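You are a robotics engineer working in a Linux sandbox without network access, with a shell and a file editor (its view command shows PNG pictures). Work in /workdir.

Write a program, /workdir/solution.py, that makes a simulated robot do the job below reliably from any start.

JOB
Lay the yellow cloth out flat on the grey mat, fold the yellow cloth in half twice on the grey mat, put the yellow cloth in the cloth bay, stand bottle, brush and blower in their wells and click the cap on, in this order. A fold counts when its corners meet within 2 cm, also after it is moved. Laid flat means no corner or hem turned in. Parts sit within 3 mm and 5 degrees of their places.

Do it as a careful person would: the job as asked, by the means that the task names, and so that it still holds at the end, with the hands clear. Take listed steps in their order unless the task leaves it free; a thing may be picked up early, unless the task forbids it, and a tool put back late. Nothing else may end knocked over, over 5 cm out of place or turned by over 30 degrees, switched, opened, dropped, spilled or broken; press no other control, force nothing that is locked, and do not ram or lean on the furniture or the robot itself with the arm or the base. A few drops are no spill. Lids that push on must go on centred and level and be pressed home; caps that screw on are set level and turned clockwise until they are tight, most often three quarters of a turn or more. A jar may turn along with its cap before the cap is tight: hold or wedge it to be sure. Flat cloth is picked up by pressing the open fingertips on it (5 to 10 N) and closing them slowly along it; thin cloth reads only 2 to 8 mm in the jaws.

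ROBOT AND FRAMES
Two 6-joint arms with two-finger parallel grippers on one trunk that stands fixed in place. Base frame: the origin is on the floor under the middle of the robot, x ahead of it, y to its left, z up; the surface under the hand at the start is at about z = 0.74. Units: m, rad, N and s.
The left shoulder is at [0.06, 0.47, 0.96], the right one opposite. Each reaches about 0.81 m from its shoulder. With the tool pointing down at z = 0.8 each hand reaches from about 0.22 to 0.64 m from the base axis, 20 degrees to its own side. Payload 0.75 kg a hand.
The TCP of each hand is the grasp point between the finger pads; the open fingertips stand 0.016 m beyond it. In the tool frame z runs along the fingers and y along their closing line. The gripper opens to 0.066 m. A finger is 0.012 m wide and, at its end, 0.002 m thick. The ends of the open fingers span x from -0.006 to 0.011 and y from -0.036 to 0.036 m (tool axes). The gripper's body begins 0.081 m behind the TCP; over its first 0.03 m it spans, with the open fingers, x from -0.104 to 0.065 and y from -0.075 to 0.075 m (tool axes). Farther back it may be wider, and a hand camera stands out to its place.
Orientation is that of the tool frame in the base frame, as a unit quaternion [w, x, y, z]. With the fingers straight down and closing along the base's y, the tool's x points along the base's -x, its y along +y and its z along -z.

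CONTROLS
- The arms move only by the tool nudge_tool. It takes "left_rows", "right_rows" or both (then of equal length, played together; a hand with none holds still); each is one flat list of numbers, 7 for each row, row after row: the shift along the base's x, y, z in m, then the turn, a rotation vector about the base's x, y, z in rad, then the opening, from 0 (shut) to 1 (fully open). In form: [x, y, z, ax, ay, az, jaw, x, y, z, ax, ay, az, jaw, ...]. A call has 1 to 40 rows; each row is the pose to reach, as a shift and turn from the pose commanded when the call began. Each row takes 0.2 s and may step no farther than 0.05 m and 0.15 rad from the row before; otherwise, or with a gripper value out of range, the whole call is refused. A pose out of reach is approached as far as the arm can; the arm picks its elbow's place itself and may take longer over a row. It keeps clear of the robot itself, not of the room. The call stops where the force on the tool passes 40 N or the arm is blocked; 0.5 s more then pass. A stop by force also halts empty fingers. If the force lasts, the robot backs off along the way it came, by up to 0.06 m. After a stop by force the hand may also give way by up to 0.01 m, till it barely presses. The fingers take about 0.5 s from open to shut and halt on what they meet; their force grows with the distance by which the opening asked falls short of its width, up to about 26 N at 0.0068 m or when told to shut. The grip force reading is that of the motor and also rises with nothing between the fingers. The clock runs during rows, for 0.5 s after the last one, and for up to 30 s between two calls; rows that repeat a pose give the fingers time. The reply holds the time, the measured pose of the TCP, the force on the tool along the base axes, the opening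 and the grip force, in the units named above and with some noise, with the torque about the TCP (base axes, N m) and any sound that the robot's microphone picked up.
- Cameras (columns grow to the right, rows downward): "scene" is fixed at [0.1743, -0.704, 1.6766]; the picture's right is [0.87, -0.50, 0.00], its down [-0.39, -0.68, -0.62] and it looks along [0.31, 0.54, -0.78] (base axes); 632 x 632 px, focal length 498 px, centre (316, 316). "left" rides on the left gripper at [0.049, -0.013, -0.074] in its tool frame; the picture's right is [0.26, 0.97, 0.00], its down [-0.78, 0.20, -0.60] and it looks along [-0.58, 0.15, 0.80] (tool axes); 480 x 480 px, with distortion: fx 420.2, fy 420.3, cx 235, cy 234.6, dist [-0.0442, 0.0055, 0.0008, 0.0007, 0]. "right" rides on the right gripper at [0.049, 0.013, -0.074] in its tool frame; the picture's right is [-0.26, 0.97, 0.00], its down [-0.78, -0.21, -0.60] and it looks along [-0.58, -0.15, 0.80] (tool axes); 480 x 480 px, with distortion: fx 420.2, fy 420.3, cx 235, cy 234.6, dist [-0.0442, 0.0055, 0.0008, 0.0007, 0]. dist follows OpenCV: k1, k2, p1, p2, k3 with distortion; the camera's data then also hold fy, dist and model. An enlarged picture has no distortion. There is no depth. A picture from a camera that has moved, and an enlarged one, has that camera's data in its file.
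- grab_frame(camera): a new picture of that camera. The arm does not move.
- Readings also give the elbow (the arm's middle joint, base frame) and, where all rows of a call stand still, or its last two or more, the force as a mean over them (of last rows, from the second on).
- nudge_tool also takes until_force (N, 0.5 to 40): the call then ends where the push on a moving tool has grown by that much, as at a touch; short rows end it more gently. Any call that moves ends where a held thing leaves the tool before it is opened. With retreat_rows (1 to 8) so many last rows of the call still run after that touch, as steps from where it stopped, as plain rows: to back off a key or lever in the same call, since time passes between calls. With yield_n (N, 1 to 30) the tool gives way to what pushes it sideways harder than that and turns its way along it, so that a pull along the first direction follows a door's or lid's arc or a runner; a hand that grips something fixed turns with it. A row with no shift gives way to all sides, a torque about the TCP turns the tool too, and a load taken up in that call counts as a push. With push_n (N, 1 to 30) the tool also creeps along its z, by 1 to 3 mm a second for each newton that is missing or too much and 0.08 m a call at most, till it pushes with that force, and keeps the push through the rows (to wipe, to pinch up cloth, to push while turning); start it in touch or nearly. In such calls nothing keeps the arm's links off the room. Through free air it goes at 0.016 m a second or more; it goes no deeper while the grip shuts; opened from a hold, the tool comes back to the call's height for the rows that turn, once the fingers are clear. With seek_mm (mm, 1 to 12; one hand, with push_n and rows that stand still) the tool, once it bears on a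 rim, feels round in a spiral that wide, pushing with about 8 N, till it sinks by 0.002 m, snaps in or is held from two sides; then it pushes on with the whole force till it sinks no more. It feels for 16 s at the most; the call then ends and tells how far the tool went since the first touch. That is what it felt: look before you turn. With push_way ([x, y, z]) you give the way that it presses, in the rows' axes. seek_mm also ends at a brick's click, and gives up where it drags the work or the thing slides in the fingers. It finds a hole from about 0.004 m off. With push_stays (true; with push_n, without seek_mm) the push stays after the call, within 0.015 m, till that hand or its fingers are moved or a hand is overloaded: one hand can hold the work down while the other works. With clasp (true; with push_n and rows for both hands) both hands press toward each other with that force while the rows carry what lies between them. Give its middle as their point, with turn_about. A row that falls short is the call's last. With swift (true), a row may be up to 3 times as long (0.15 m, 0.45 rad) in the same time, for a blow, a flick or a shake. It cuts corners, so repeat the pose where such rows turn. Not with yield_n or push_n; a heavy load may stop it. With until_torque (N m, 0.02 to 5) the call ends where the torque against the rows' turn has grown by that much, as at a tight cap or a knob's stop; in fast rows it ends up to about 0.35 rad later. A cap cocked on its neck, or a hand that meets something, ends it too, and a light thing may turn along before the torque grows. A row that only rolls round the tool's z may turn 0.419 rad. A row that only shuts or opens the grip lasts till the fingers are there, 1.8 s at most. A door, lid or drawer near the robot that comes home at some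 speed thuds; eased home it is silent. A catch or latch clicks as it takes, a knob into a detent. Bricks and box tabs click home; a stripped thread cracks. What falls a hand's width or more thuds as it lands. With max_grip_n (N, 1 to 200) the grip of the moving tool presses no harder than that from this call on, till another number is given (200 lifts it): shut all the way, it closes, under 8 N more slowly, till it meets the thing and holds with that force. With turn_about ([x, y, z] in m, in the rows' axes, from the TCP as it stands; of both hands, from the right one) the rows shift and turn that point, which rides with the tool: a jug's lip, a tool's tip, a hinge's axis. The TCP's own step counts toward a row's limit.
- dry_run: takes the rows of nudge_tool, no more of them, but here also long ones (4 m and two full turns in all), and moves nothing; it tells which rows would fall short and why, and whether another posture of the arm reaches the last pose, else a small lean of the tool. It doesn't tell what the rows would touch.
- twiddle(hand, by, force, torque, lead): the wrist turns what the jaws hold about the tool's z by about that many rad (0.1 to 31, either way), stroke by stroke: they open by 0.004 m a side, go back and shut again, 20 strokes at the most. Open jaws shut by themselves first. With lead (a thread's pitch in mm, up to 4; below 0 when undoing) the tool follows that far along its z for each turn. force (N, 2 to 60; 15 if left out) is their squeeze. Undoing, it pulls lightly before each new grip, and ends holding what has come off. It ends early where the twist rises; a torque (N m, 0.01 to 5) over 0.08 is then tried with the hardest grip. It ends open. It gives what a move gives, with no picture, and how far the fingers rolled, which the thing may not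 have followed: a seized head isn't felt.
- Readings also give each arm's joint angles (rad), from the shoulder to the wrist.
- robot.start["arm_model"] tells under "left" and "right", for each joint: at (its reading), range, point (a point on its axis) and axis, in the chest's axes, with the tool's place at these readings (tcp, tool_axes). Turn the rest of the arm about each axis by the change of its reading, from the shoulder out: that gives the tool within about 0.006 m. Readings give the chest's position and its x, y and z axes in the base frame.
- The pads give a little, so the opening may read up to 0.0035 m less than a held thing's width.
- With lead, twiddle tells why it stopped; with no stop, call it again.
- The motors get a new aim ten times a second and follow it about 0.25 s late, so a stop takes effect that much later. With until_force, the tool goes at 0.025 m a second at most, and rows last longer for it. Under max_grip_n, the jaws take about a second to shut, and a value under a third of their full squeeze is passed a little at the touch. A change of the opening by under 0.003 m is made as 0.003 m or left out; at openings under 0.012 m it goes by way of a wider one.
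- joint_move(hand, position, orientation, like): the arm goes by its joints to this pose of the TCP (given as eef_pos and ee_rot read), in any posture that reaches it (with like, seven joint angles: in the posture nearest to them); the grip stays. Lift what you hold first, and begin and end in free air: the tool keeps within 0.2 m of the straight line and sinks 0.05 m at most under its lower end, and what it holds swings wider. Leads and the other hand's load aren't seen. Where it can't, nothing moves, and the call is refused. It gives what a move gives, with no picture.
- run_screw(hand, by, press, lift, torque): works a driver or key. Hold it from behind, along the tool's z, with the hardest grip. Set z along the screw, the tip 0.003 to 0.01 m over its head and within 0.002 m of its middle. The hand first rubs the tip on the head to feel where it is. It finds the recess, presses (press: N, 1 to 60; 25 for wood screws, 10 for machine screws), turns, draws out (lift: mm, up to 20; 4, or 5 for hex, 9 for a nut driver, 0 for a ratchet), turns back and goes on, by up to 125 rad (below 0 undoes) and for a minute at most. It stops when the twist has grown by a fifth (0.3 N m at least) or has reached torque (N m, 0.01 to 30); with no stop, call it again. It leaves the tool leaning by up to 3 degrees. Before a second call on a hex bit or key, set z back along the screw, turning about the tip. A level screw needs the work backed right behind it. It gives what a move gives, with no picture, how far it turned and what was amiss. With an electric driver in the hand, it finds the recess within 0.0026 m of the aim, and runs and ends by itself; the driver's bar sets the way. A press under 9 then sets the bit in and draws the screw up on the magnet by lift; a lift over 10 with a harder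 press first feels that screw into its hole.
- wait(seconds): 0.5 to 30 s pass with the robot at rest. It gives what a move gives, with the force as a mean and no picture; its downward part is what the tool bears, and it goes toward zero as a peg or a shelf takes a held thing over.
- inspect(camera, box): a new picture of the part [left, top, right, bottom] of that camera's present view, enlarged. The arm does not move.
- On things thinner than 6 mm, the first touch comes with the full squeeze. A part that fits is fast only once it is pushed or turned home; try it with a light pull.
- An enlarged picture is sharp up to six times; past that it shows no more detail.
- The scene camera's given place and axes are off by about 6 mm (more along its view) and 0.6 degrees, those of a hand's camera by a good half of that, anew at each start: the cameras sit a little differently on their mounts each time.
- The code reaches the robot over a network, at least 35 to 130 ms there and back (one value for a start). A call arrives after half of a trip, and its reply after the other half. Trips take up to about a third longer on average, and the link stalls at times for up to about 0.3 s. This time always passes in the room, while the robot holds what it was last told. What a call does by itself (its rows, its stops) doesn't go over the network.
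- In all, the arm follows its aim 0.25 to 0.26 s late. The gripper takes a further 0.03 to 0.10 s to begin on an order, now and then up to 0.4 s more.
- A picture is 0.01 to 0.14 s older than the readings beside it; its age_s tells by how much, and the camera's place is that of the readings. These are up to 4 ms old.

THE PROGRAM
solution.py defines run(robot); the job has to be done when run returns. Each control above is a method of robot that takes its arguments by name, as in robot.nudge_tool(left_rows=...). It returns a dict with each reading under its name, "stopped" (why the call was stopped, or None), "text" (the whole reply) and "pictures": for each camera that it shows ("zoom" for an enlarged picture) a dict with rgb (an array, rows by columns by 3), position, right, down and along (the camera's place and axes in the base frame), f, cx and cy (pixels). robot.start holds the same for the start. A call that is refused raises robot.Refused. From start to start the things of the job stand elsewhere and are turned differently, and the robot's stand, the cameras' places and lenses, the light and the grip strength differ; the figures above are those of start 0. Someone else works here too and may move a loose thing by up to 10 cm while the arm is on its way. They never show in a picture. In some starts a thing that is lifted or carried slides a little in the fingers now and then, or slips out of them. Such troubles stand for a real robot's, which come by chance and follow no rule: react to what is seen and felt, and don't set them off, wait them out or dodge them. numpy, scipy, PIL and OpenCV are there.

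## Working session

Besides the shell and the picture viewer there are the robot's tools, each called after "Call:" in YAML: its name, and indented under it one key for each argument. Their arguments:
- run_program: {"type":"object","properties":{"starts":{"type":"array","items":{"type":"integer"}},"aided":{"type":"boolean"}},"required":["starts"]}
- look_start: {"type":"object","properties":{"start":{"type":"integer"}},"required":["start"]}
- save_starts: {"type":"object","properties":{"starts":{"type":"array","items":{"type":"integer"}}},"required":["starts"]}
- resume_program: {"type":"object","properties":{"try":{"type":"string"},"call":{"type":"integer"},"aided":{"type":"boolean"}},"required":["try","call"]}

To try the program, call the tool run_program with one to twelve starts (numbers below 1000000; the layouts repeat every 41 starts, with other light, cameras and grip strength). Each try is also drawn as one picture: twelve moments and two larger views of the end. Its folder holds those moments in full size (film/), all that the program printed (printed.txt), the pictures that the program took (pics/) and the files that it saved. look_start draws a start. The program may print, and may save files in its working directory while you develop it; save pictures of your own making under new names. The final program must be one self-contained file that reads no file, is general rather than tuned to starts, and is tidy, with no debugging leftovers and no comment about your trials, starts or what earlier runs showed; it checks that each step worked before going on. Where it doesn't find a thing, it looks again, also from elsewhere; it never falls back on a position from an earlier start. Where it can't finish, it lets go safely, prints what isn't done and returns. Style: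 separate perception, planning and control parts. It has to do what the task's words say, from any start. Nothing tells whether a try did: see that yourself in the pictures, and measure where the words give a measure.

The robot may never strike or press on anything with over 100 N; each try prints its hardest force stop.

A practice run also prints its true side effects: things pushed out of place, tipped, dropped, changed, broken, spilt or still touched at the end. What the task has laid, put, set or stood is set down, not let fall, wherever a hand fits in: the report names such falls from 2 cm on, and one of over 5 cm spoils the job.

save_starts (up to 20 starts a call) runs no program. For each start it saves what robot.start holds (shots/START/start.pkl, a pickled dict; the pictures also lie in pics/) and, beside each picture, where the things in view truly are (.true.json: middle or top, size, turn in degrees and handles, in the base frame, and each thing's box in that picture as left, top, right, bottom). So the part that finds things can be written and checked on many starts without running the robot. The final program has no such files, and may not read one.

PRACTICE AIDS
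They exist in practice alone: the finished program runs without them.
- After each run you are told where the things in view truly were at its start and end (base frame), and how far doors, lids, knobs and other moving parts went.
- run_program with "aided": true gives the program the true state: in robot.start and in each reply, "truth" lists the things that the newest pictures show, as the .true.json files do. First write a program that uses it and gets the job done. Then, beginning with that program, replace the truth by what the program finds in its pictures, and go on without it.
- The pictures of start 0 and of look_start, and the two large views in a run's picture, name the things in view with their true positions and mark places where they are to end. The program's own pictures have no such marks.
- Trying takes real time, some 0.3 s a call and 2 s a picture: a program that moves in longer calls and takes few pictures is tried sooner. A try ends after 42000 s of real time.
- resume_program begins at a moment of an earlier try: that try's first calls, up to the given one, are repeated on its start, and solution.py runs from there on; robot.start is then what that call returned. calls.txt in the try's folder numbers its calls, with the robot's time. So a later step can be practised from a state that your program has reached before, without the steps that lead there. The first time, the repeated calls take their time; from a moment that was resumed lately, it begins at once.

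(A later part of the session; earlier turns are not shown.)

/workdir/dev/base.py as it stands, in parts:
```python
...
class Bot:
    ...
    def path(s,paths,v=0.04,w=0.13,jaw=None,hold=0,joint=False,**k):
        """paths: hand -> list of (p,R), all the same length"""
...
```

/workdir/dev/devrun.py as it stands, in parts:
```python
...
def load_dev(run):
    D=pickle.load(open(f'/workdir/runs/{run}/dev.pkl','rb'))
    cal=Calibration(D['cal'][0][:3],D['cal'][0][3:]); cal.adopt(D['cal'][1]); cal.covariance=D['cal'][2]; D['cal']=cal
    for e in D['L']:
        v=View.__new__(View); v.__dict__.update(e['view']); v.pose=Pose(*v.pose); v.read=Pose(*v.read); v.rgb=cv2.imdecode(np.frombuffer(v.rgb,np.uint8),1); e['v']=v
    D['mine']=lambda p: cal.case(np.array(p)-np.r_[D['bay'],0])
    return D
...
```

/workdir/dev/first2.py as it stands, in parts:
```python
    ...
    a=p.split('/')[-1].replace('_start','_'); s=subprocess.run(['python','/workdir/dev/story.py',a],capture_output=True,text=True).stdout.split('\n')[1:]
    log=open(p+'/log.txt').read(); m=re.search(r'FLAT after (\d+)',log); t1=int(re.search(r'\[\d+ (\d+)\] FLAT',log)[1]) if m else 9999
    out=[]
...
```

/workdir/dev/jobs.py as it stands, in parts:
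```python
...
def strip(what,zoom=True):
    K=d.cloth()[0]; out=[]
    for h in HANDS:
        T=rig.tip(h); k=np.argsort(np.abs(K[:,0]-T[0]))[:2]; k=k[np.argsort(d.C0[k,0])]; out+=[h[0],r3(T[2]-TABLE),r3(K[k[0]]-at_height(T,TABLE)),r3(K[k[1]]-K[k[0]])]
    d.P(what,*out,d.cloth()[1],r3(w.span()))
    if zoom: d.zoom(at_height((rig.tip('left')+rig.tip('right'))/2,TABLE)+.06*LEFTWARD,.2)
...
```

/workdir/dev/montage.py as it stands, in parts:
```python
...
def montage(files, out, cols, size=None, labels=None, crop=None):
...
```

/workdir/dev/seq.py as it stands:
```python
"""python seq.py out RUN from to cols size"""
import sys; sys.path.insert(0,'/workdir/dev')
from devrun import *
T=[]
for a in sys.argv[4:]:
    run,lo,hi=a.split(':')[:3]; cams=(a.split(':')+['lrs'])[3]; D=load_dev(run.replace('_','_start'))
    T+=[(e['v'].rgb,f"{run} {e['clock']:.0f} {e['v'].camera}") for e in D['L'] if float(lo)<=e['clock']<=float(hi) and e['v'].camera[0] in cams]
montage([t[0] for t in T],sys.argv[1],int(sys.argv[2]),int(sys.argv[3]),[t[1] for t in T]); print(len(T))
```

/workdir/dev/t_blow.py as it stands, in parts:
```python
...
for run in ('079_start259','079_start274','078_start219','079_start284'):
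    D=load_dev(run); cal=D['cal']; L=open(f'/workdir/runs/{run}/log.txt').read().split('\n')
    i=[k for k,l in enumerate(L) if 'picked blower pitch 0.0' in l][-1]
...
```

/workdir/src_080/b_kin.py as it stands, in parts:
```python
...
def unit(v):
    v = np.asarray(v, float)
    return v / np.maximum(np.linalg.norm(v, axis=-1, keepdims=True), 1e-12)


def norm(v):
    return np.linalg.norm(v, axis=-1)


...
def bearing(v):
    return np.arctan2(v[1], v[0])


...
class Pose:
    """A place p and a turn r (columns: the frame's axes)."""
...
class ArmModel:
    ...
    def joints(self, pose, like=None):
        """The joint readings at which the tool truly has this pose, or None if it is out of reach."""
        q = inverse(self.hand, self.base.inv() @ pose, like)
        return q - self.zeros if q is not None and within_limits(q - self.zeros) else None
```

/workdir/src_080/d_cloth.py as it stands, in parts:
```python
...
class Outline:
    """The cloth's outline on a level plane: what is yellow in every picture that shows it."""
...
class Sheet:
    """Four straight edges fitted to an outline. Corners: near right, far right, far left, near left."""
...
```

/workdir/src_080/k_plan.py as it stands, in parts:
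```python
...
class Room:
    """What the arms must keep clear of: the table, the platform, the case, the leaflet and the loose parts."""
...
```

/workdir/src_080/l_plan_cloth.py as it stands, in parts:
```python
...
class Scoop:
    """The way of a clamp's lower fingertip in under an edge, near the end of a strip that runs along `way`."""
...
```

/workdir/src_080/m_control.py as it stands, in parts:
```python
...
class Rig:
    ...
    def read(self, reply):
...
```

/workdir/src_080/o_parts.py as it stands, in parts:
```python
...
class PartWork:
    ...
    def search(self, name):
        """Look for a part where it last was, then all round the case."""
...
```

```bash
cd /workdir/dev; cat > /tmp/t1.py <<'E'
import sys; sys.path.insert(0,'/workdir/dev')
from lib import *
from devrun import load_dev
import numpy as np
for run in ('080_start322','080_start301','080_start295','080_start314'):
    D=load_dev(run); cal=D['cal']; room=Room(cal); room.leaflet=Pose(*D['leaflet']); room.leaflet_half=LEAFLET_HALF+.02
    e=[e for e in D['events'] if e['kind']=='fold' and e['stage']==2][0]
    o=Outline.__new__(Outline); o.points,o.known,o.centre=e['points'],e['known'],e['points'].mean(0); sq=Sheet(o)
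    corner,inward=sq.corners[0],unit(sq.ahead+sq.across)
    print(run,'corner',corner.round(3),'inward %.2f'%bearing(inward))
    for slant in (0.6,0.45,0.3,0.15,0.0,-0.15,-0.3,-0.45):
      line=''
      for lean in (0.8,0.7,0.6):
        sc=Scoop(corner,inward,np.cross(inward,UP),.048,.034,lean,slant)
        out=[]
        for pose in (sc.hover,sc.pose(-0.016,0.003),sc.pose(sc.depth,0.003)):
            q=cal.arm['right'].joints(pose)
            out.append('None' if q is None else '%.2f/%.2f'%(q[3],q[4]))
        line+=' | '+' '.join(out)
      print('  %5.2f az %.2f'%(slant,bearing(sc.along)),line)
E
python /tmp/t1.py; sed -n 1,110p ../src/b_kin.py
```

```text
080_start322 corner [ 0.445 -0.125  0.74 ] inward 0.72
   0.60 az 1.32  | 1.52/0.51 1.61/0.51 1.41/0.50 | 1.24/0.46 1.35/0.44 1.12/0.47 | 0.93/0.45 1.02/0.42 0.82/0.49
   0.45 az 1.17  | 1.75/0.41 1.88/0.42 1.62/0.38 | 1.38/0.34 1.54/0.33 1.21/0.35 | 0.94/0.34 1.08/0.31 0.80/0.38
   0.30 az 1.02  | 2.08/0.31 2.22/0.34 1.91/0.27 | 1.58/0.22 1.81/0.23 1.32/0.22 | 0.90/0.23 1.11/0.20 0.71/0.27
   0.15 az 0.87  | 2.54/0.24 2.64/0.29 2.40/0.19 | 1.93/0.11 2.29/0.14 1.43/0.10 | 0.67/0.13 1.00/0.09 0.46/0.19
   0.00 az 0.72  | None None None | None None None | -0.10/0.09 -0.19/0.03 -0.07/0.15
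  -0.15 az 0.57  | -2.55/0.25 -2.66/0.30 -2.41/0.20 | -1.96/0.12 -2.29/0.15 None | -0.81/0.14 -1.14/0.11 -0.58/0.19
  -0.30 az 0.42  | -2.12/0.33 -2.25/0.36 -1.97/0.29 | -1.64/0.24 -1.87/0.25 None | -1.01/0.24 None -0.82/0.28
  -0.45 az 0.27  | -1.81/0.42 -1.93/0.44 -1.69/0.40 | -1.46/0.36 -1.61/0.35 None | None None -0.90/0.38
080_start301 corner [ 0.443 -0.119  0.74 ] inward 0.73
   0.60 az 1.33  | 1.52/0.54 1.61/0.54 1.40/0.53 | 1.24/0.49 1.34/0.47 1.11/0.50 | 0.93/0.48 1.02/0.45 0.82/0.52
   0.45 az 1.18  | 1.75/0.43 1.87/0.44 1.61/0.41 | 1.38/0.37 1.53/0.36 1.20/0.38 | 0.94/0.37 1.07/0.34 0.80/0.41
   0.30 az 1.03  | 2.07/0.33 2.21/0.37 1.89/0.30 | 1.56/0.25 1.79/0.26 1.29/0.25 | 0.89/0.26 1.09/0.23 0.71/0.31
   0.15 az 0.88  | 2.53/0.26 2.64/0.31 2.37/0.21 | 1.88/0.13 2.25/0.16 1.36/0.13 | 0.66/0.17 0.96/0.13 0.45/0.22
   0.00 az 0.73  | None None None | None None -0.49/0.02 | -0.06/0.12 -0.10/0.06 -0.04/0.19
  -0.15 az 0.58  | -2.53/0.27 -2.65/0.32 -2.38/0.21 | -1.91/0.14 -2.25/0.17 None | -0.75/0.17 -1.05/0.13 -0.54/0.22
  -0.30 az 0.43  | -2.09/0.34 -2.23/0.37 -1.93/0.31 | -1.60/0.26 -1.83/0.27 None | -0.96/0.27 None -0.78/0.31
  -0.45 az 0.28  | -1.78/0.44 -1.90/0.45 -1.65/0.42 | -1.43/0.38 -1.57/0.37 None | None None -0.86/0.41
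080_start295 corner [ 0.456 -0.133  0.74 ] inward 0.88
   0.60 az 1.48  | 1.31/0.73 1.37/0.71 1.24/0.72 | 1.11/0.69 1.18/0.66 1.04/0.70 | 0.90/0.68 0.96/0.64 0.82/0.71
   0.45 az 1.33  | 1.47/0.61 1.55/0.60 1.38/0.59 | 1.21/0.57 1.30/0.55 1.11/0.57 | 0.94/0.56 1.01/0.53 0.84/0.59
   0.30 az 1.18  | 1.67/0.50 1.79/0.50 1.57/0.47 | 1.33/0.45 1.46/0.43 1.19/0.44 | 0.95/0.45 1.06/0.42 0.82/0.48
   0.15 az 1.03  | 1.94/0.39 2.09/0.41 1.82/0.35 | 1.47/0.32 1.67/0.32 1.26/0.31 | 0.92/0.34 1.08/0.31 0.74/0.37
   0.00 az 0.88  | 2.35/0.30 2.49/0.34 2.23/0.24 | 1.68/0.20 2.02/0.21 1.29/0.19 | 0.77/0.24 0.99/0.20 0.54/0.28
  -0.15 az 0.73  | None None None | 2.36/0.09 2.80/0.14 0.74/0.07 | 0.27/0.17 0.42/0.12 0.11/0.23
  -0.30 az 0.58  | -2.66/0.27 -2.75/0.32 -2.42/0.22 | -1.94/0.13 -2.36/0.17 None | -0.48/0.19 -0.76/0.14 -0.38/0.26
  -0.45 az 0.43  | -2.15/0.34 -2.29/0.37 -1.92/0.31 | -1.58/0.25 -1.83/0.26 None | -0.83/0.27 -1.04/0.24 -0.67/0.33
080_start314 corner [ 0.428 -0.132  0.74 ] inward 0.85
   0.60 az 1.45  | 1.47/0.65 1.55/0.64 1.41/0.63 | 1.26/0.59 1.35/0.57 1.18/0.59 | 1.02/0.57 1.10/0.53 0.94/0.59
   0.45 az 1.30  | 1.67/0.54 1.78/0.54 1.60/0.51 | 1.40/0.47 1.52/0.46 1.30/0.47 | 1.08/0.45 1.19/0.42 0.97/0.47
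   0.30 az 1.15  | 1.92/0.44 2.05/0.46 1.84/0.40 | 1.57/0.36 1.74/0.36 1.43/0.34 | 1.12/0.34 1.28/0.32 0.96/0.36
   0.15 az 1.00  | 2.26/0.36 2.39/0.40 2.18/0.31 | 1.82/0.25 2.06/0.27 1.61/0.22 | 1.11/0.23 1.37/0.21 0.89/0.25
   0.00 az 0.85  | 2.71/0.30 2.80/0.36 2.67/0.24 | 2.28/0.15 2.55/0.20 1.96/0.11 | 0.92/0.13 1.45/0.10 0.59/0.16
  -0.15 az 0.70  | None None None | None None -2.57/0.06 | -0.13/0.08 -1.12/0.02 -0.13/0.13
  -0.30 az 0.55  | -2.51/0.31 -2.61/0.37 -2.36/0.27 | -2.06/0.17 -2.33/0.21 -1.70/0.16 | -0.93/0.15 None -0.69/0.19
  -0.45 az 0.40  | -2.09/0.38 -2.22/0.41 -1.95/0.35 | -1.68/0.27 -1.89/0.29 -1.46/0.27 | None None -0.87/0.29
# ======================================================================================================
# Geometry and kinematics
# ======================================================================================================
SHOULDER = {"left": np.array([0.06, 0.47, 0.96]), "right": np.array([0.06, -0.47, 0.96])}
SIDE = {"left": -1.0, "right": 1.0}
UPPER_ARM = np.array([0.0595, 0.0, 0.3])
FOREARM = 0.3
WRIST_TO_TCP = 0.1997
JOINT_LOW = np.array([-2.9, -1.7, 0.33, -2.9, -1.75, -2.93])
JOINT_HIGH = np.array([2.9, 1.17, 2.95, 2.9, 2.13, 2.93])


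def unit(v):
    v = np.asarray(v, float)
    return v / np.maximum(np.linalg.norm(v, axis=-1, keepdims=True), 1e-12)


def norm(v):
    return np.linalg.norm(v, axis=-1)


def at_height(xy, z):
    xy = np.asarray(xy, float)[..., :2]
    return np.concatenate([xy, np.broadcast_to(z, xy.shape[:-1])[..., None]], -1)


def bearing(v):
    return np.arctan2(v[1], v[0])


def heading(angle):
    return np.array([np.cos(angle), np.sin(angle), 0.0])


def wrap(angle, period=2 * np.pi):
    return (angle + period / 2) % period - period / 2


def box_distance(points, box, top):
    x0, x1, y0, y1 = box
    beyond = np.column_stack([np.maximum(x0 - points[:, 0], points[:, 0] - x1),
                              np.maximum(y0 - points[:, 1], points[:, 1] - y1), points[:, 2] - top])
    return norm(np.maximum(beyond, 0)) + np.minimum(beyond.max(1), 0)


def rot_y(a):
    c, s = np.cos(a), np.sin(a)
    return np.array([[c, 0, s], [0, 1.0, 0], [-s, 0, c]])


def rot_z(a):
    c, s = np.cos(a), np.sin(a)
    return np.array([[c, -s, 0], [s, c, 0], [0, 0, 1.0]])


def rot_exp(v):
    return cv2.Rodrigues(np.asarray(v, float))[0]


def rot_log(r):
    return Rotation.from_matrix(r).as_rotvec()


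class Pose:
    """A place p and a turn r (columns: the frame's axes)."""

    def __init__(self, p, r):
        self.p, self.r = np.asarray(p, float), np.asarray(r, float)

    def __matmul__(self, other):
        return Pose(self.p + self.r @ other.p, self.r @ other.r)

    def __call__(self, points):
        return np.asarray(points) @ self.r.T + self.p

    def inv(self):
        return Pose(-self.p @ self.r, self.r.T)

    def shifted(self, by):
        return Pose(self.p + by, self.r)

    def towards(self, other, t):
        return Pose(self.p + t * (other.p - self.p), rot_exp(t * rot_log(other.r @ self.r.T)) @ self.r)

    def gap(self, other):
        """Distance and angle to another pose."""
        cosine = (np.trace(other.r @ self.r.T) - 1) / 2
        return norm(other.p - self.p), np.arccos(np.clip(cosine, -1, 1))


def camera_mount(hand):
    side = SIDE[hand]
    axes = np.array([[-0.256 * side, 0.9667, 0.0], [-0.7756, -0.2055 * side, -0.5968],
                     [-0.577, -0.1527 * side, 0.8024]]).T
    return Pose([0.0487, 0.0129 * side, -0.0737], Rotation.from_matrix(axes).as_matrix())


CAMERA_MOUNT = {hand: camera_mount(hand) for hand in HANDS}


def tool_turn(facing, tilt=0.0, roll=0.0):
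    """Fingers down and closing across the bearing `facing`, then tilted that way and rolled."""
    return rot_z(facing) @ rot_y(np.pi - tilt) @ rot_z(-roll)


def arm_frames(hand, q):
    """Joint axes, a point on each axis, and the tool's pose for the six joint angles q."""
    shoulder = SHOULDER[hand]
    waist = rot_z(q[0])
    upper = waist @ rot_y(q[1])
```

```bash
cd /workdir/dev; for s in 322 301 327 311; do echo "== $s"; awk '/FLAT after/{f=1} f&&n<7{print substr($0,1,330); n++}' ../runs/080_start$s/log.txt; done; grep -n "FLAT" ../runs/080_start322/log.txt | head -2; sed -n 1,5p ../runs/080_start322/trace.txt | cut -c1-200
```

```text
== 322
[150 237] FLAT after 174 0.98 sides [314, 301, 307, 311] skew -0.3 z [1, 4, 18, 4] at [459, -95] 150
[153 244] pinch {'l': ([468, 52, 740], (-1.61), (0.1), 0.55), 'r': ([456, -236, 740], (-1.61), (0.0), 0.55)}
[159 257] pinched {'l': (3, 132, [469, 50, 742], 0.0076), 'r': (0, 143, [459, -232, 741], 0.0025)} ([[601, -247, 743], [316, -248, 741], [321, 69, 743], [600, 56, 759]], 0.9)
[161 263] carried {'l': (3, 137, [455, 163, 922], 0.0023), 'r': (0, 140, [646, -55, 927], 0.0025)} ([[665, -54, 788], [652, -71, 781], [446, 168, 775], [474, 176, 787]], 0.11)
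[162 264] hang {'l': (3, 137, [455, 163, 922], 0.0023), 'r': (0, 140, [646, -54, 927], 0.0025)} ([[665, -54, 788], [652, -72, 782], [446, 168, 775], [473, 175, 787]], 0.11)
[164 269] carried {'l': (3, 136, [324, 46, 755], 0.0023), 'r': (1, 140, [513, -171, 748], 0.0025)} ([[626, -84, 749], [626, -88, 748], [422, 151, 741], [424, 138, 762]], 0.49)
[165 272] carried {'l': (3, 135, [304, 29, 748], 0.0023), 'r': (1, 141, [495, -188, 745], 0.0025)} ([[607, -99, 748], [608, -103, 748], [402, 135, 741], [401, 121, 763]], 0.49)
== 301
[254 425] FLAT after 392 0.97 sides [304, 314, 306, 315] skew 0.8 z [1, 13, 1, 11] at [466, -94] 254
[257 432] pinch {'l': ([467, 53, 740], (-1.6), (0.1), 0.55), 'r': ([460, -239, 740], (-1.6), (0.0), 0.55)}
[263 445] pinched {'l': (3, 139, [472, 48, 743], 0.0024), 'r': (0, 137, [462, -236, 742], 0.0078)} ([[326, -253, 741], [602, -254, 754], [612, 61, 741], [333, 63, 751]], 0.91)
[265 450] carried {'l': (3, 141, [452, 164, 919], 0.0024), 'r': (0, 130, [647, -57, 924], 0.002)} ([[663, -67, 795], [676, -39, 784], [444, 174, 775], [446, 159, 778]], 0.1)
[266 452] hang {'l': (3, 142, [452, 164, 919], 0.0024), 'r': (0, 131, [647, -56, 924], 0.002)} ([[663, -68, 795], [675, -40, 784], [444, 174, 775], [446, 159, 778]], 0.1)
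[268 456] carried {'l': (3, 137, [322, 49, 755], 0.0024), 'r': (0, 127, [515, -172, 750], 0.002)} ([[620, -99, 752], [627, -80, 745], [418, 155, 741], [420, 143, 741]], 0.51)
[269 458] carried {'l': (3, 141, [304, 31, 748], 0.0024), 'r': (0, 125, [496, -189, 746], 0.002)} ([[602, -122, 750], [612, -96, 749], [400, 136, 741], [406, 126, 741]], 0.51)
== 327
[221 392] FLAT after 320 0.99 sides [311, 316, 311, 314] skew -1.3 z [11, 3, 3, 4] at [425, -146] 221
[224 400] pinch {'l': ([420, -2, 740], (-1.55), (0.2), 0.55), 'r': ([425, -294, 740], (-1.55), (0.0), 0.55)}
[230 413] pinched {'l': (1, 142, [423, -7, 743], 0.0026), 'r': (3, 138, [428, -293, 741], 0.0026)} ([[572, -305, 742], [563, 14, 742], [280, 10, 743], [291, -307, 752]], 0.91)
[232 420] carried {'l': (1, 144, [452, 165, 923], 0.0022), 'r': (0, 140, [648, -56, 929], 0.0026)} ([[671, -55, 791], [451, 173, 779], [441, 171, 777], [657, -62, 789]], 0.1)
[233 422] hang {'l': (1, 144, [452, 165, 923], 0.0022), 'r': (0, 140, [648, -56, 929], 0.0026)} ([[666, -61, 790], [450, 173, 779], [440, 170, 777], [651, -66, 789]], 0.1)
[235 426] carried {'l': (2, 103, [323, 48, 754], 0.0022), 'r': (3, 116, [515, -170, 744], 0.0026)} ([[631, -85, 742], [414, 150, 744], [392, 124, 741], [608, -101, 741]], 0.5)
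[236 429] carried {'l': (2, 115, [302, 30, 746], 0.0022), 'r': (3, 115, [495, -191, 748], 0.0026)} ([[609, -106, 742], [398, 133, 743], [379, 116, 741], [587, -122, 741]], 0.49)
== 311
[111 201] FLAT after 168 0.97 sides [313, 316, 313, 311] skew -0.3 z [1, 3, 5, 6] at [477, -63] 111
[114 208] pinch {'l': ([480, 83, 740], (-1.58), (0.0), 0.55), 'r': ([477, -207, 740], (-1.58), (0.0), 0.55)}
[120 217] pinched {'l': (3, 133, [484, 78, 743], 0.0022), 'r': (1, 141, [481, -205, 742], 0.0022)} ([[623, -217, 742], [341, -222, 741], [331, 93, 744], [615, 99, 745]], 0.9)
[122 222] carried {'l': (3, 135, [444, 165, 917], 0.0022), 'r': (0, 140, [633, -57, 922], 0.0022)} ([[654, -53, 784], [641, -74, 778], [434, 163, 759], [439, 178, 783]], 0.09)
[123 224] hang {'l': (3, 135, [445, 165, 917], 0.0022), 'r': (0, 140, [633, -56, 922], 0.0022)} ([[653, -53, 784], [642, -73, 778], [437, 166, 759], [439, 178, 783]], 0.09)
[125 228] carried {'l': (3, 133, [313, 45, 754], 0.0022), 'r': (1, 140, [505, -171, 750], 0.0022)} ([[617, -82, 747], [619, -90, 744], [422, 153, 742], [399, 147, 748]], 0.5)
[126 231] carried {'l': (3, 132, [294, 30, 747], 0.0022), 'r': (1, 140, [486, -189, 747], 0.0022)} ([[597, -98, 747], [601, -108, 744], [407, 138, 743], [379, 131, 746]], 0.5)
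53:[150 237] FLAT after 174 0.98 sides [314, 301, 307, 311] skew -0.3 z [1, 4, 18, 4] at [459, -95] 150
1 4.3 {'right_rows': 9, 'left_rows': 9} ('l', [353, 74, 1033], [12, -15, 6], 0.0661) ('r', [308, -422, 1064], [-8, 0, -6], 0.0661) 
4 7.9 {'right_rows': 13} ('l', [353, 75, 1033], [10, -12, 3], 0.0661) ('r', [366, -508, 1015], [0, 1, 3], 0.0661) 
6 12.8 {'right_rows': 21, 'left_rows': 21} ('l', [353, 50, 932], [9, -13, 1], 0.0661) ('r', [278, -399, 1014], [10, 4, 1], 0.0661) 
9 17.6 {'right_rows': 19, 'left_rows': 19} ('l', [347, 43, 929], [-4, 4, 1], 0.0661) ('r', [501, -378, 932], [-10, -2, 0], 0.0661) 
12 21.2 {'right_rows': 13, 'left_rows': 13} ('l', [402, 181, 1024], [0, -2, -6], 0.0661) ('r', [354, -194, 910], [9, 8, -2], 0.0661) 
```

```bash
cd /workdir/dev; python seq.py /tmp/a.png 4 440 080_327:385:462 080_311:195:262; grep -n "TRIAL" ../runs/080_start3{27,11,22,01}/log.txt | cut -c9-260
```

```text
47
080_start327/log.txt:87:[237 429] TRIAL set l h 6 lean [-0.3, -0.27] [115, 141] gap [19, 17, 2] r h 8 lean [-0.16, -0.18] [115, 142] gap [22, 16, 1]
080_start327/log.txt:91:[243 439] TRIAL strip l h 18 lean [0.4, -0.25] [113, 141] gap [-1, 28, 0] r h 12 lean [0.14, 0.54] [113, 141] gap [2, 28, 0]
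080_start327/log.txt:96:[250 452] TRIAL set l h 7 lean [-0.3, -0.26] [116, 141] gap [18, 17, 0] r h 11 lean [-0.16, -0.18] [113, 140] gap [21, 17, 0]
080_start327/log.txt:100:[256 462] TRIAL high l h 32 lean [0.0, -0.27] [104, 130] gap [-1, 26, 1] r h 13 lean [0.14, 0.53] [114, 139] gap [2, 25, 0]
080_start311/log.txt:48:[127 231] TRIAL set l h 7 lean [-0.29, -0.27] [156, 132] gap [-28, -7, 3] r h 7 lean [-0.16, -0.18] [140, 143] gap [-4, 10, 3]
080_start311/log.txt:52:[133 241] TRIAL strip l h 13 lean [0.39, -0.25] [154, 129] gap [-11, -26, 5] r h 17 lean [0.15, 0.53] [140, 139] gap [-10, 0, 3]
080_start322/log.txt:60:[166 272] TRIAL set l h 8 lean [-0.29, -0.26] [143, 134] gap [1, -14, 22] r h 5 lean [-0.16, -0.19] [141, 143] gap [-1, 4, 0]
080_start322/log.txt:64:[172 282] TRIAL strip l h 15 lean [0.4, -0.24] [141, 136] gap [10, -4, 20] r h 10 lean [0.07, 0.49] [141, 142] gap [-4, 2, 1]
080_start301/log.txt:107:[270 458] TRIAL set l h 8 lean [-0.3, -0.26] [140, 143] gap [-6, 10, 0] r h 6 lean [-0.16, -0.18] [125, 149] gap [10, 26, -1]
080_start301/log.txt:111:[276 468] TRIAL strip l h 13 lean [0.4, -0.24] [134, 144] gap [-17, 9, 0] r h 5 lean [0.13, 0.53] [117, 146] gap [-14, 31, -2]
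080_start301/log.txt:116:[283 481] TRIAL set l h 8 lean [-0.3, -0.26] [141, 143] gap [-6, 9, 0] r h 5 lean [-0.16, -0.18] [127, 145] gap [7, 22, 2]
080_start301/log.txt:120:[289 491] TRIAL high l h 35 lean [0.0, -0.27] [118, 133] gap [-12, 14, 0] r h 6 lean [0.14, 0.53] [119, 145] gap [-12, 28, 0]
```

View /tmp/a.png

```text
read_image /tmp/a.png failed: ret.returncode=1, ret.stderr=b'convert: the picture is 1760x5280 pixels; each side may be at most 4096\n'
```

```bash
cd /workdir/dev; cat seq.py; python seq.py /tmp/a.png 5 380 080_327:385:442
```

```text
"""python seq.py out RUN from to cols size"""
import sys; sys.path.insert(0,'/workdir/dev')
from devrun import *
T=[]
for a in sys.argv[4:]:
    run,lo,hi=a.split(':')[:3]; cams=(a.split(':')+['lrs'])[3]; D=load_dev(run.replace('_','_start'))
    T+=[(e['v'].rgb,f"{run} {e['clock']:.0f} {e['v'].camera}") for e in D['L'] if float(lo)<=e['clock']<=float(hi) and e['v'].camera[0] in cams]
montage([t[0] for t in T],sys.argv[1],int(sys.argv[2]),int(sys.argv[3]),[t[1] for t in T]); print(len(T))
19
```

View /tmp/a.png

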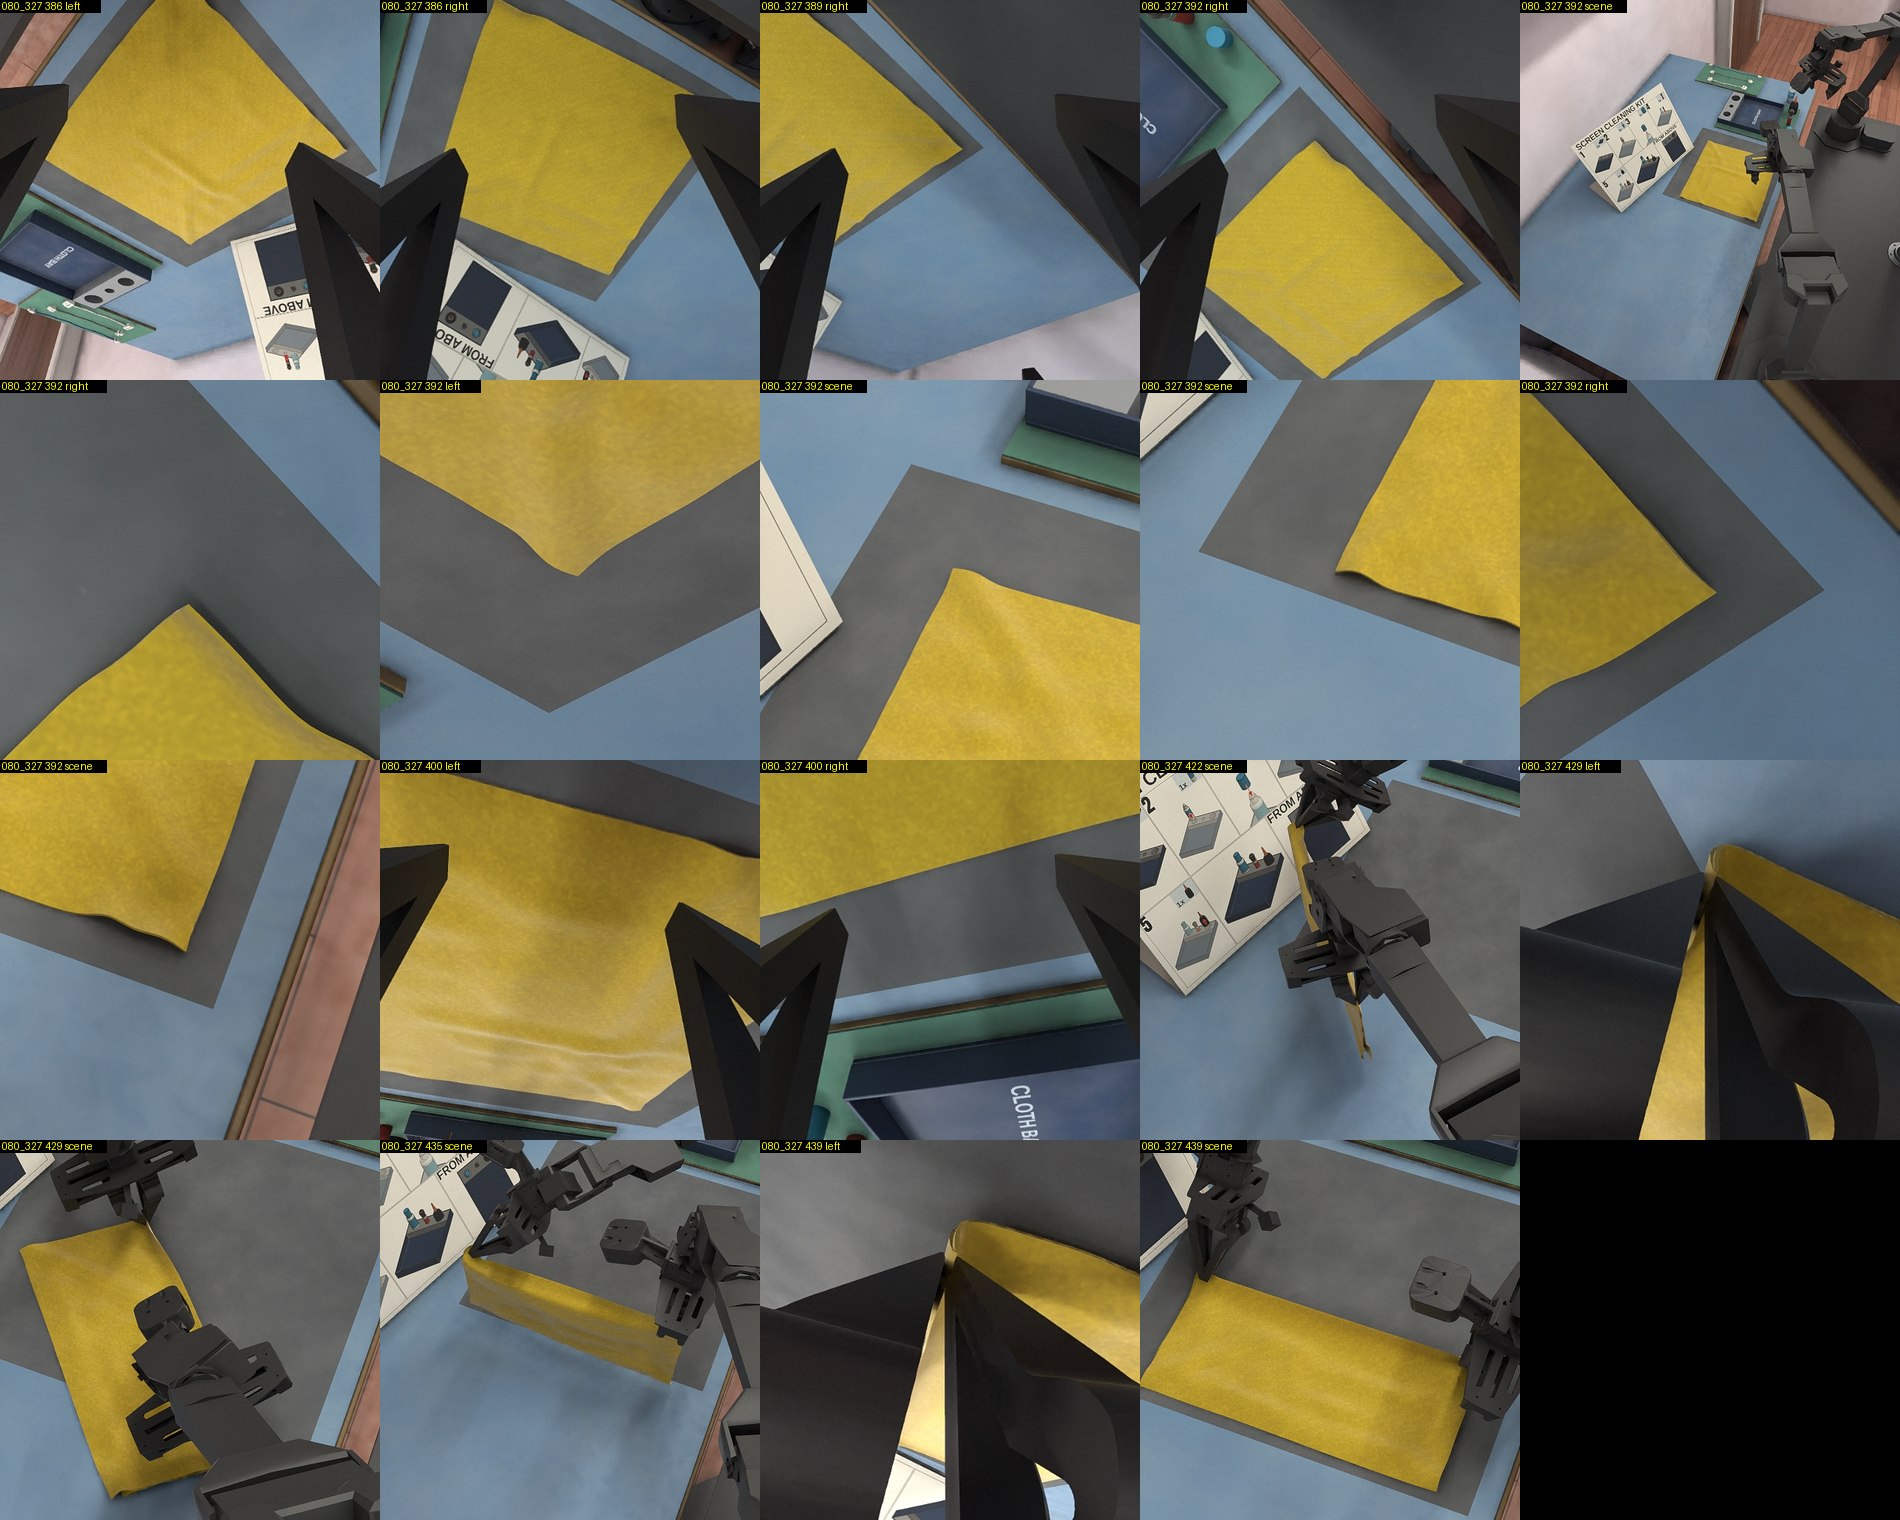

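```bash
cd /workdir/dev; cat > pinchsym.py <<'E'
import sys,re,glob,ast,pickle,numpy as np
rows=[]
for run in sorted(sum([glob.glob(f'/workdir/runs/{n}_start*') for n in sys.argv[1:]],[])):
    try: L=open(run+'/log.txt').read().split('\n')
    except: continue
    for i,l in enumerate(L):
        if 'FLAT after' not in l: continue
        blk=L[i:i+8]
        pin=[x for x in blk if re.search(r'\] +pinch \{',x)]; pd=[x for x in blk if 'pinched' in x]; hg=[x for x in blk if ' hang ' in x]
        if not(pin and pd and hg): continue
        def parse(x):
            a=x[x.index('{'):x.index('}')+1]; b=x[x.index('}')+1:].strip()
            return ast.literal_eval(a),(ast.literal_eval(b) if b else None)
        P,_=parse(pin[0]); Q,(C,_)=parse(pd[0]); H,(K,_)=parse(hg[0]); C=np.array(C,float); K=np.array(K,float)
        z=re.search(r'z (\[.*?\])',l)[1]
        out=run.split('/')[-1].replace('start','')+' z'+z.replace(' ','').ljust(14)
        for h in 'lr':
            T=np.array(Q[h][2],float); k=np.argsort(np.abs(C[:,1]-T[1]))[:2]; k=k[np.argsort(C[k,0])]
            d0=np.linalg.norm(C[k]-T,axis=1); d1=np.linalg.norm(K[k]-np.array(H[h][2]),axis=1)
            out+=' | %s aim %d dx %+d lean %.1f op %.1f>%.1f pinched %d %d (%+d) hang %d %d (%+d)'%(h,P[h][0][0],T[0]-P[h][0][0],P[h][2],Q[h][3]*1e3,H[h][3]*1e3,*d0,d0[1]-d0[0],*d1,d1[1]-d1[0])
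            rows.append((h=='l',T[0]-P[h][0][0],d0[1]-d0[0],d1[1]-d1[0],d0.sum(),Q[h][3]*1e3,P[h][2]))
        print(out)
R=np.array(rows,float)
for h in (1,0):
    r=R[R[:,0]==h]; print('lr'[1-h],len(r),'mean',r.mean(0).round(1),'sd',r.std(0).round(1),'corr dx',np.corrcoef(r[:,1],r[:,2])[0,1].round(2))
E
python pinchsym.py 076 077 078 079 080
```

```text
078_208 z[6,7,4,3]      | l aim 474 dx +2 lean 0.0 op 2.3>2.3 pinched 145 98 (-47) hang 147 134 (-13) | r aim 471 dx +5 lean 0.0 op 2.3>2.3 pinched 144 141 (-3) hang 134 132 (-2)
078_212 z[1,1,11,5]     | l aim 510 dx +1 lean 0.0 op 2.4>2.4 pinched 147 139 (-7) hang 146 143 (-2) | r aim 503 dx +2 lean 0.0 op 2.2>2.4 pinched 137 142 (+4) hang 132 129 (-2)
078_214 z[1,1,5,2]      | l aim 424 dx +2 lean 0.0 op 2.2>2.2 pinched 145 141 (-3) hang 146 145 (-1) | r aim 417 dx +2 lean 0.0 op 7.5>2.0 pinched 135 148 (+13) hang 141 140 (+0)
078_215 z[1,4,1,5]      | l aim 405 dx +7 lean 0.0 op 2.6>2.4 pinched 144 142 (-2) hang 145 144 (+0) | r aim 392 dx +1 lean 0.0 op 2.2>2.2 pinched 141 139 (-1) hang 136 130 (-5)
078_219 z[8,11,7,8]     | l aim 464 dx +3 lean 0.1 op 2.2>2.2 pinched 145 142 (-3) hang 147 145 (-1) | r aim 467 dx +2 lean 0.0 op 2.2>2.2 pinched 135 141 (+6) hang 140 128 (-11)
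078_222 z[1,4,12,4]     | l aim 466 dx +4 lean 0.4 op 2.7>2.7 pinched 144 140 (-3) hang 142 144 (+1) | r aim 453 dx +4 lean 0.0 op 2.3>1.9 pinched 133 142 (+9) hang 136 138 (+2)
078_229 z[2,5,4,5]      | l aim 483 dx +6 lean 0.0 op 1.7>1.5 pinched 133 132 (+0) hang 144 143 (+0) | r aim 474 dx +2 lean 0.0 op 2.7>2.5 pinched 142 143 (+1) hang 142 133 (-8)
078_231 z[1,5,14,8]     | l aim 424 dx +5 lean 0.2 op 2.2>2.2 pinched 143 122 (-20) hang 147 133 (-13) | r aim 421 dx +2 lean 0.0 op 2.2>2.2 pinched 142 142 (+0) hang 138 132 (-6)
078_242 z[4,1,12,7]     | l aim 425 dx +1 lean 0.2 op 2.0>2.0 pinched 145 141 (-3) hang 148 145 (-2) | r aim 417 dx +3 lean 0.0 op 2.3>2.3 pinched 141 144 (+2) hang 138 134 (-3)
079_214 z[1,2,1,4]      | l aim 416 dx +0 lean 0.0 op 2.4>2.2 pinched 146 140 (-5) hang 149 146 (-2) | r aim 415 dx +5 lean 0.0 op 2.2>2.2 pinched 138 145 (+7) hang 136 132 (-4)
079_217 z[8,8,5,4]      | l aim 467 dx +3 lean 0.1 op 2.4>2.4 pinched 145 141 (-4) hang 147 145 (-1) | r aim 462 dx +4 lean 0.0 op 2.4>2.4 pinched 142 141 (-1) hang 140 133 (-7)
079_222 z[8,1,14,5]     | l aim 459 dx +2 lean 0.3 op 2.3>2.3 pinched 143 129 (-13) hang 143 134 (-8) | r aim 460 dx +5 lean 0.0 op 7.6>1.9 pinched 138 145 (+7) hang 132 137 (+4)
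079_226 z[1,6,8,6]      | l aim 465 dx +4 lean 0.1 op 1.9>1.9 pinched 145 143 (-2) hang 148 143 (-4) | r aim 464 dx +3 lean 0.0 op 2.2>2.2 pinched 141 142 (+1) hang 137 131 (-6)
079_239 z[3,5,1,2]      | l aim 464 dx +2 lean 0.0 op 8.7>1.7 pinched 146 137 (-8) hang 134 140 (+5) | r aim 461 dx +3 lean 0.0 op 2.3>2.3 pinched 120 143 (+23) hang 136 131 (-5)
079_242 z[2,3,1,7]      | l aim 418 dx +0 lean 0.1 op 2.2>2.1 pinched 144 143 (-1) hang 149 147 (-1) | r aim 422 dx +2 lean 0.0 op 7.0>2.1 pinched 139 144 (+4) hang 143 132 (-10)
079_246 z[1,4,1,5]      | l aim 466 dx +3 lean 0.1 op 2.3>2.3 pinched 144 137 (-7) hang 147 141 (-6) | r aim 462 dx +2 lean 0.0 op 8.6>2.3 pinched 142 144 (+1) hang 139 134 (-5)
079_252 z[2,3,5,3]      | l aim 492 dx +2 lean 0.2 op 2.3>2.3 pinched 143 140 (-2) hang 144 143 (-1) | r aim 481 dx +5 lean 0.0 op 2.0>2.0 pinched 111 146 (+35) hang 127 148 (+21)
079_259 z[1,5,8,8]      | l aim 464 dx +3 lean 0.1 op 2.3>2.3 pinched 144 141 (-3) hang 148 145 (-2) | r aim 468 dx +2 lean 0.0 op 2.3>2.3 pinched 128 142 (+14) hang 128 133 (+4)
079_269 z[10,3,12,12]   | l aim 460 dx +2 lean 0.1 op 2.3>2.2 pinched 143 135 (-7) hang 145 140 (-5) | r aim 461 dx +4 lean 0.0 op 2.5>2.4 pinched 127 146 (+18) hang 133 136 (+3)
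079_274 z[6,11,6,5]     | l aim 458 dx +3 lean 0.0 op 2.3>2.3 pinched 139 140 (+0) hang 143 145 (+1) | r aim 457 dx +2 lean 0.0 op 2.3>2.3 pinched 144 139 (-4) hang 131 133 (+1)
079_284 z[1,5,4,6]      | l aim 455 dx +1 lean 0.0 op 8.4>2.5 pinched 147 136 (-10) hang 145 141 (-4) | r aim 457 dx +2 lean 0.0 op 2.5>2.5 pinched 134 140 (+6) hang 130 130 (+0)
080_295 z[8,7,6,2]      | l aim 467 dx +4 lean 0.1 op 2.3>2.3 pinched 135 134 (-1) hang 147 134 (-12) | r aim 465 dx +2 lean 0.0 op 2.5>2.3 pinched 128 142 (+14) hang 132 144 (+11)
080_298 z[1,3,1,8]      | l aim 450 dx +2 lean 0.0 op 2.2>2.2 pinched 137 133 (-3) hang 147 135 (-12) | r aim 452 dx +1 lean 0.0 op 2.2>2.2 pinched 145 144 (-1) hang 145 140 (-5)
080_301 z[1,13,1,11]    | l aim 467 dx +5 lean 0.1 op 2.4>2.4 pinched 140 140 (+0) hang 141 144 (+3) | r aim 460 dx +2 lean 0.0 op 7.8>2.0 pinched 137 141 (+4) hang 130 143 (+13)
080_305 z[7,6,6,1]      | l aim 464 dx +4 lean 0.1 op 2.4>2.4 pinched 130 143 (+13) hang 136 145 (+9) | r aim 465 dx +3 lean 0.0 op 8.8>2.4 pinched 141 148 (+6) hang 148 142 (-6)
080_311 z[1,3,5,6]      | l aim 480 dx +4 lean 0.0 op 2.2>2.2 pinched 153 132 (-21) hang 158 134 (-23) | r aim 477 dx +4 lean 0.0 op 2.2>2.2 pinched 141 142 (+1) hang 145 139 (-5)
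080_314 z[1,6,1,6]      | l aim 427 dx +1 lean 0.2 op 2.5>2.5 pinched 145 143 (-1) hang 147 147 (+0) | r aim 430 dx +6 lean 0.0 op 2.5>2.5 pinched 143 142 (+0) hang 148 141 (-6)
080_320 z[1,5,3,8]      | l aim 463 dx +1 lean 0.1 op 2.3>2.3 pinched 145 142 (-2) hang 147 146 (-1) | r aim 469 dx +4 lean 0.0 op 2.6>2.6 pinched 141 142 (+0) hang 145 138 (-7)
080_322 z[1,4,18,4]     | l aim 468 dx +1 lean 0.1 op 7.6>2.3 pinched 149 132 (-16) hang 147 136 (-10) | r aim 456 dx +3 lean 0.0 op 2.5>2.5 pinched 143 142 (-1) hang 146 140 (-5)
080_323 z[3,7,1,8]      | l aim 461 dx +2 lean 0.1 op 2.0>2.0 pinched 138 136 (-2) hang 147 136 (-10) | r aim 465 dx +3 lean 0.0 op 2.2>2.3 pinched 144 143 (-1) hang 146 139 (-7)
080_327 z[11,3,3,4]     | l aim 420 dx +3 lean 0.2 op 2.6>2.2 pinched 144 141 (-2) hang 146 144 (-2) | r aim 425 dx +3 lean 0.0 op 2.6>2.6 pinched 138 144 (+6) hang 140 140 (+0)
l 31 mean [ 1.000e+00  2.700e+00 -6.500e+00 -4.000e+00  2.806e+02  2.900e+00
  1.000e-01] sd [0.  1.7 9.9 6.5 9.6 1.8 0.1] corr dx 0.13
r 31 mean [  0.    3.    5.7  -1.9 281.1   3.4   0. ] sd [0.  1.3 8.4 7.2 7.2 2.2 0. ] corr dx 0.17
```

```bash
cd /workdir/dev; cat > /tmp/p.py <<'E'
import sys,re; sys.path.insert(0,'/workdir/dev')
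from devrun import *
T=[]
for a in sys.argv[1:]:
    run=a.replace('_','_start'); L=open(f'/workdir/runs/{run}/log.txt').read()
    t0=float(re.search(r'\[\d+ (\d+)\] FLAT',L)[1]); D=load_dev(run)
    E=[e for e in D['L'] if t0+14<=e['clock']<=t0+52][:6]
    E=[E[k] for k in (0,1,2,4,5) if k<len(E)]
    T+=[(e['v'].rgb,f"{a} {e['clock']:.0f} {e['v'].camera}") for e in E]
montage([t[0] for t in T],'/tmp/a.png',5,380,[t[1] for t in T])
E
python /tmp/p.py 080_295 080_298 080_311 080_314; grep -h "pinched" ../runs/080_start2{95,98}/log.txt ../runs/078_start208/log.txt ../runs/079_start252/log.txt| grep -E "\(., 1[0-9][0-9], .*\(., 1[0-9][0-9]|, 98,"| cut -c1-250
```

```text
[142 240] pinched {'l': (3, 134, [471, 47, 743], 0.0023), 'r': (1, 128, [467, -238, 742], 0.0025)} ([[609, -252, 747], [339, -252, 743], [336, 63, 744], [604, 66, 747]], 0.88)
[168 271] pinched {'l': (3, 134, [452, 50, 742], 0.0022), 'r': (0, 145, [453, -236, 742], 0.0022)} ([[597, -245, 743], [308, -248, 741], [316, 66, 747], [584, 71, 741]], 0.88)
[226 375] pinched {'l': (2, 98, [476, 79, 743], 0.0023), 'r': (1, 141, [476, -206, 742], 0.0023)} ([[333, -225, 744], [617, -205, 747], [570, 107, 742], [331, 93, 744]], 0.84)
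[299 505] pinched {'l': (0, 140, [494, 71, 744], 0.0023), 'r': (2, 111, [486, -216, 742], 0.002)} ([[634, 79, 745], [351, 77, 744], [377, -237, 742], [631, -234, 743]], 0.86)
```

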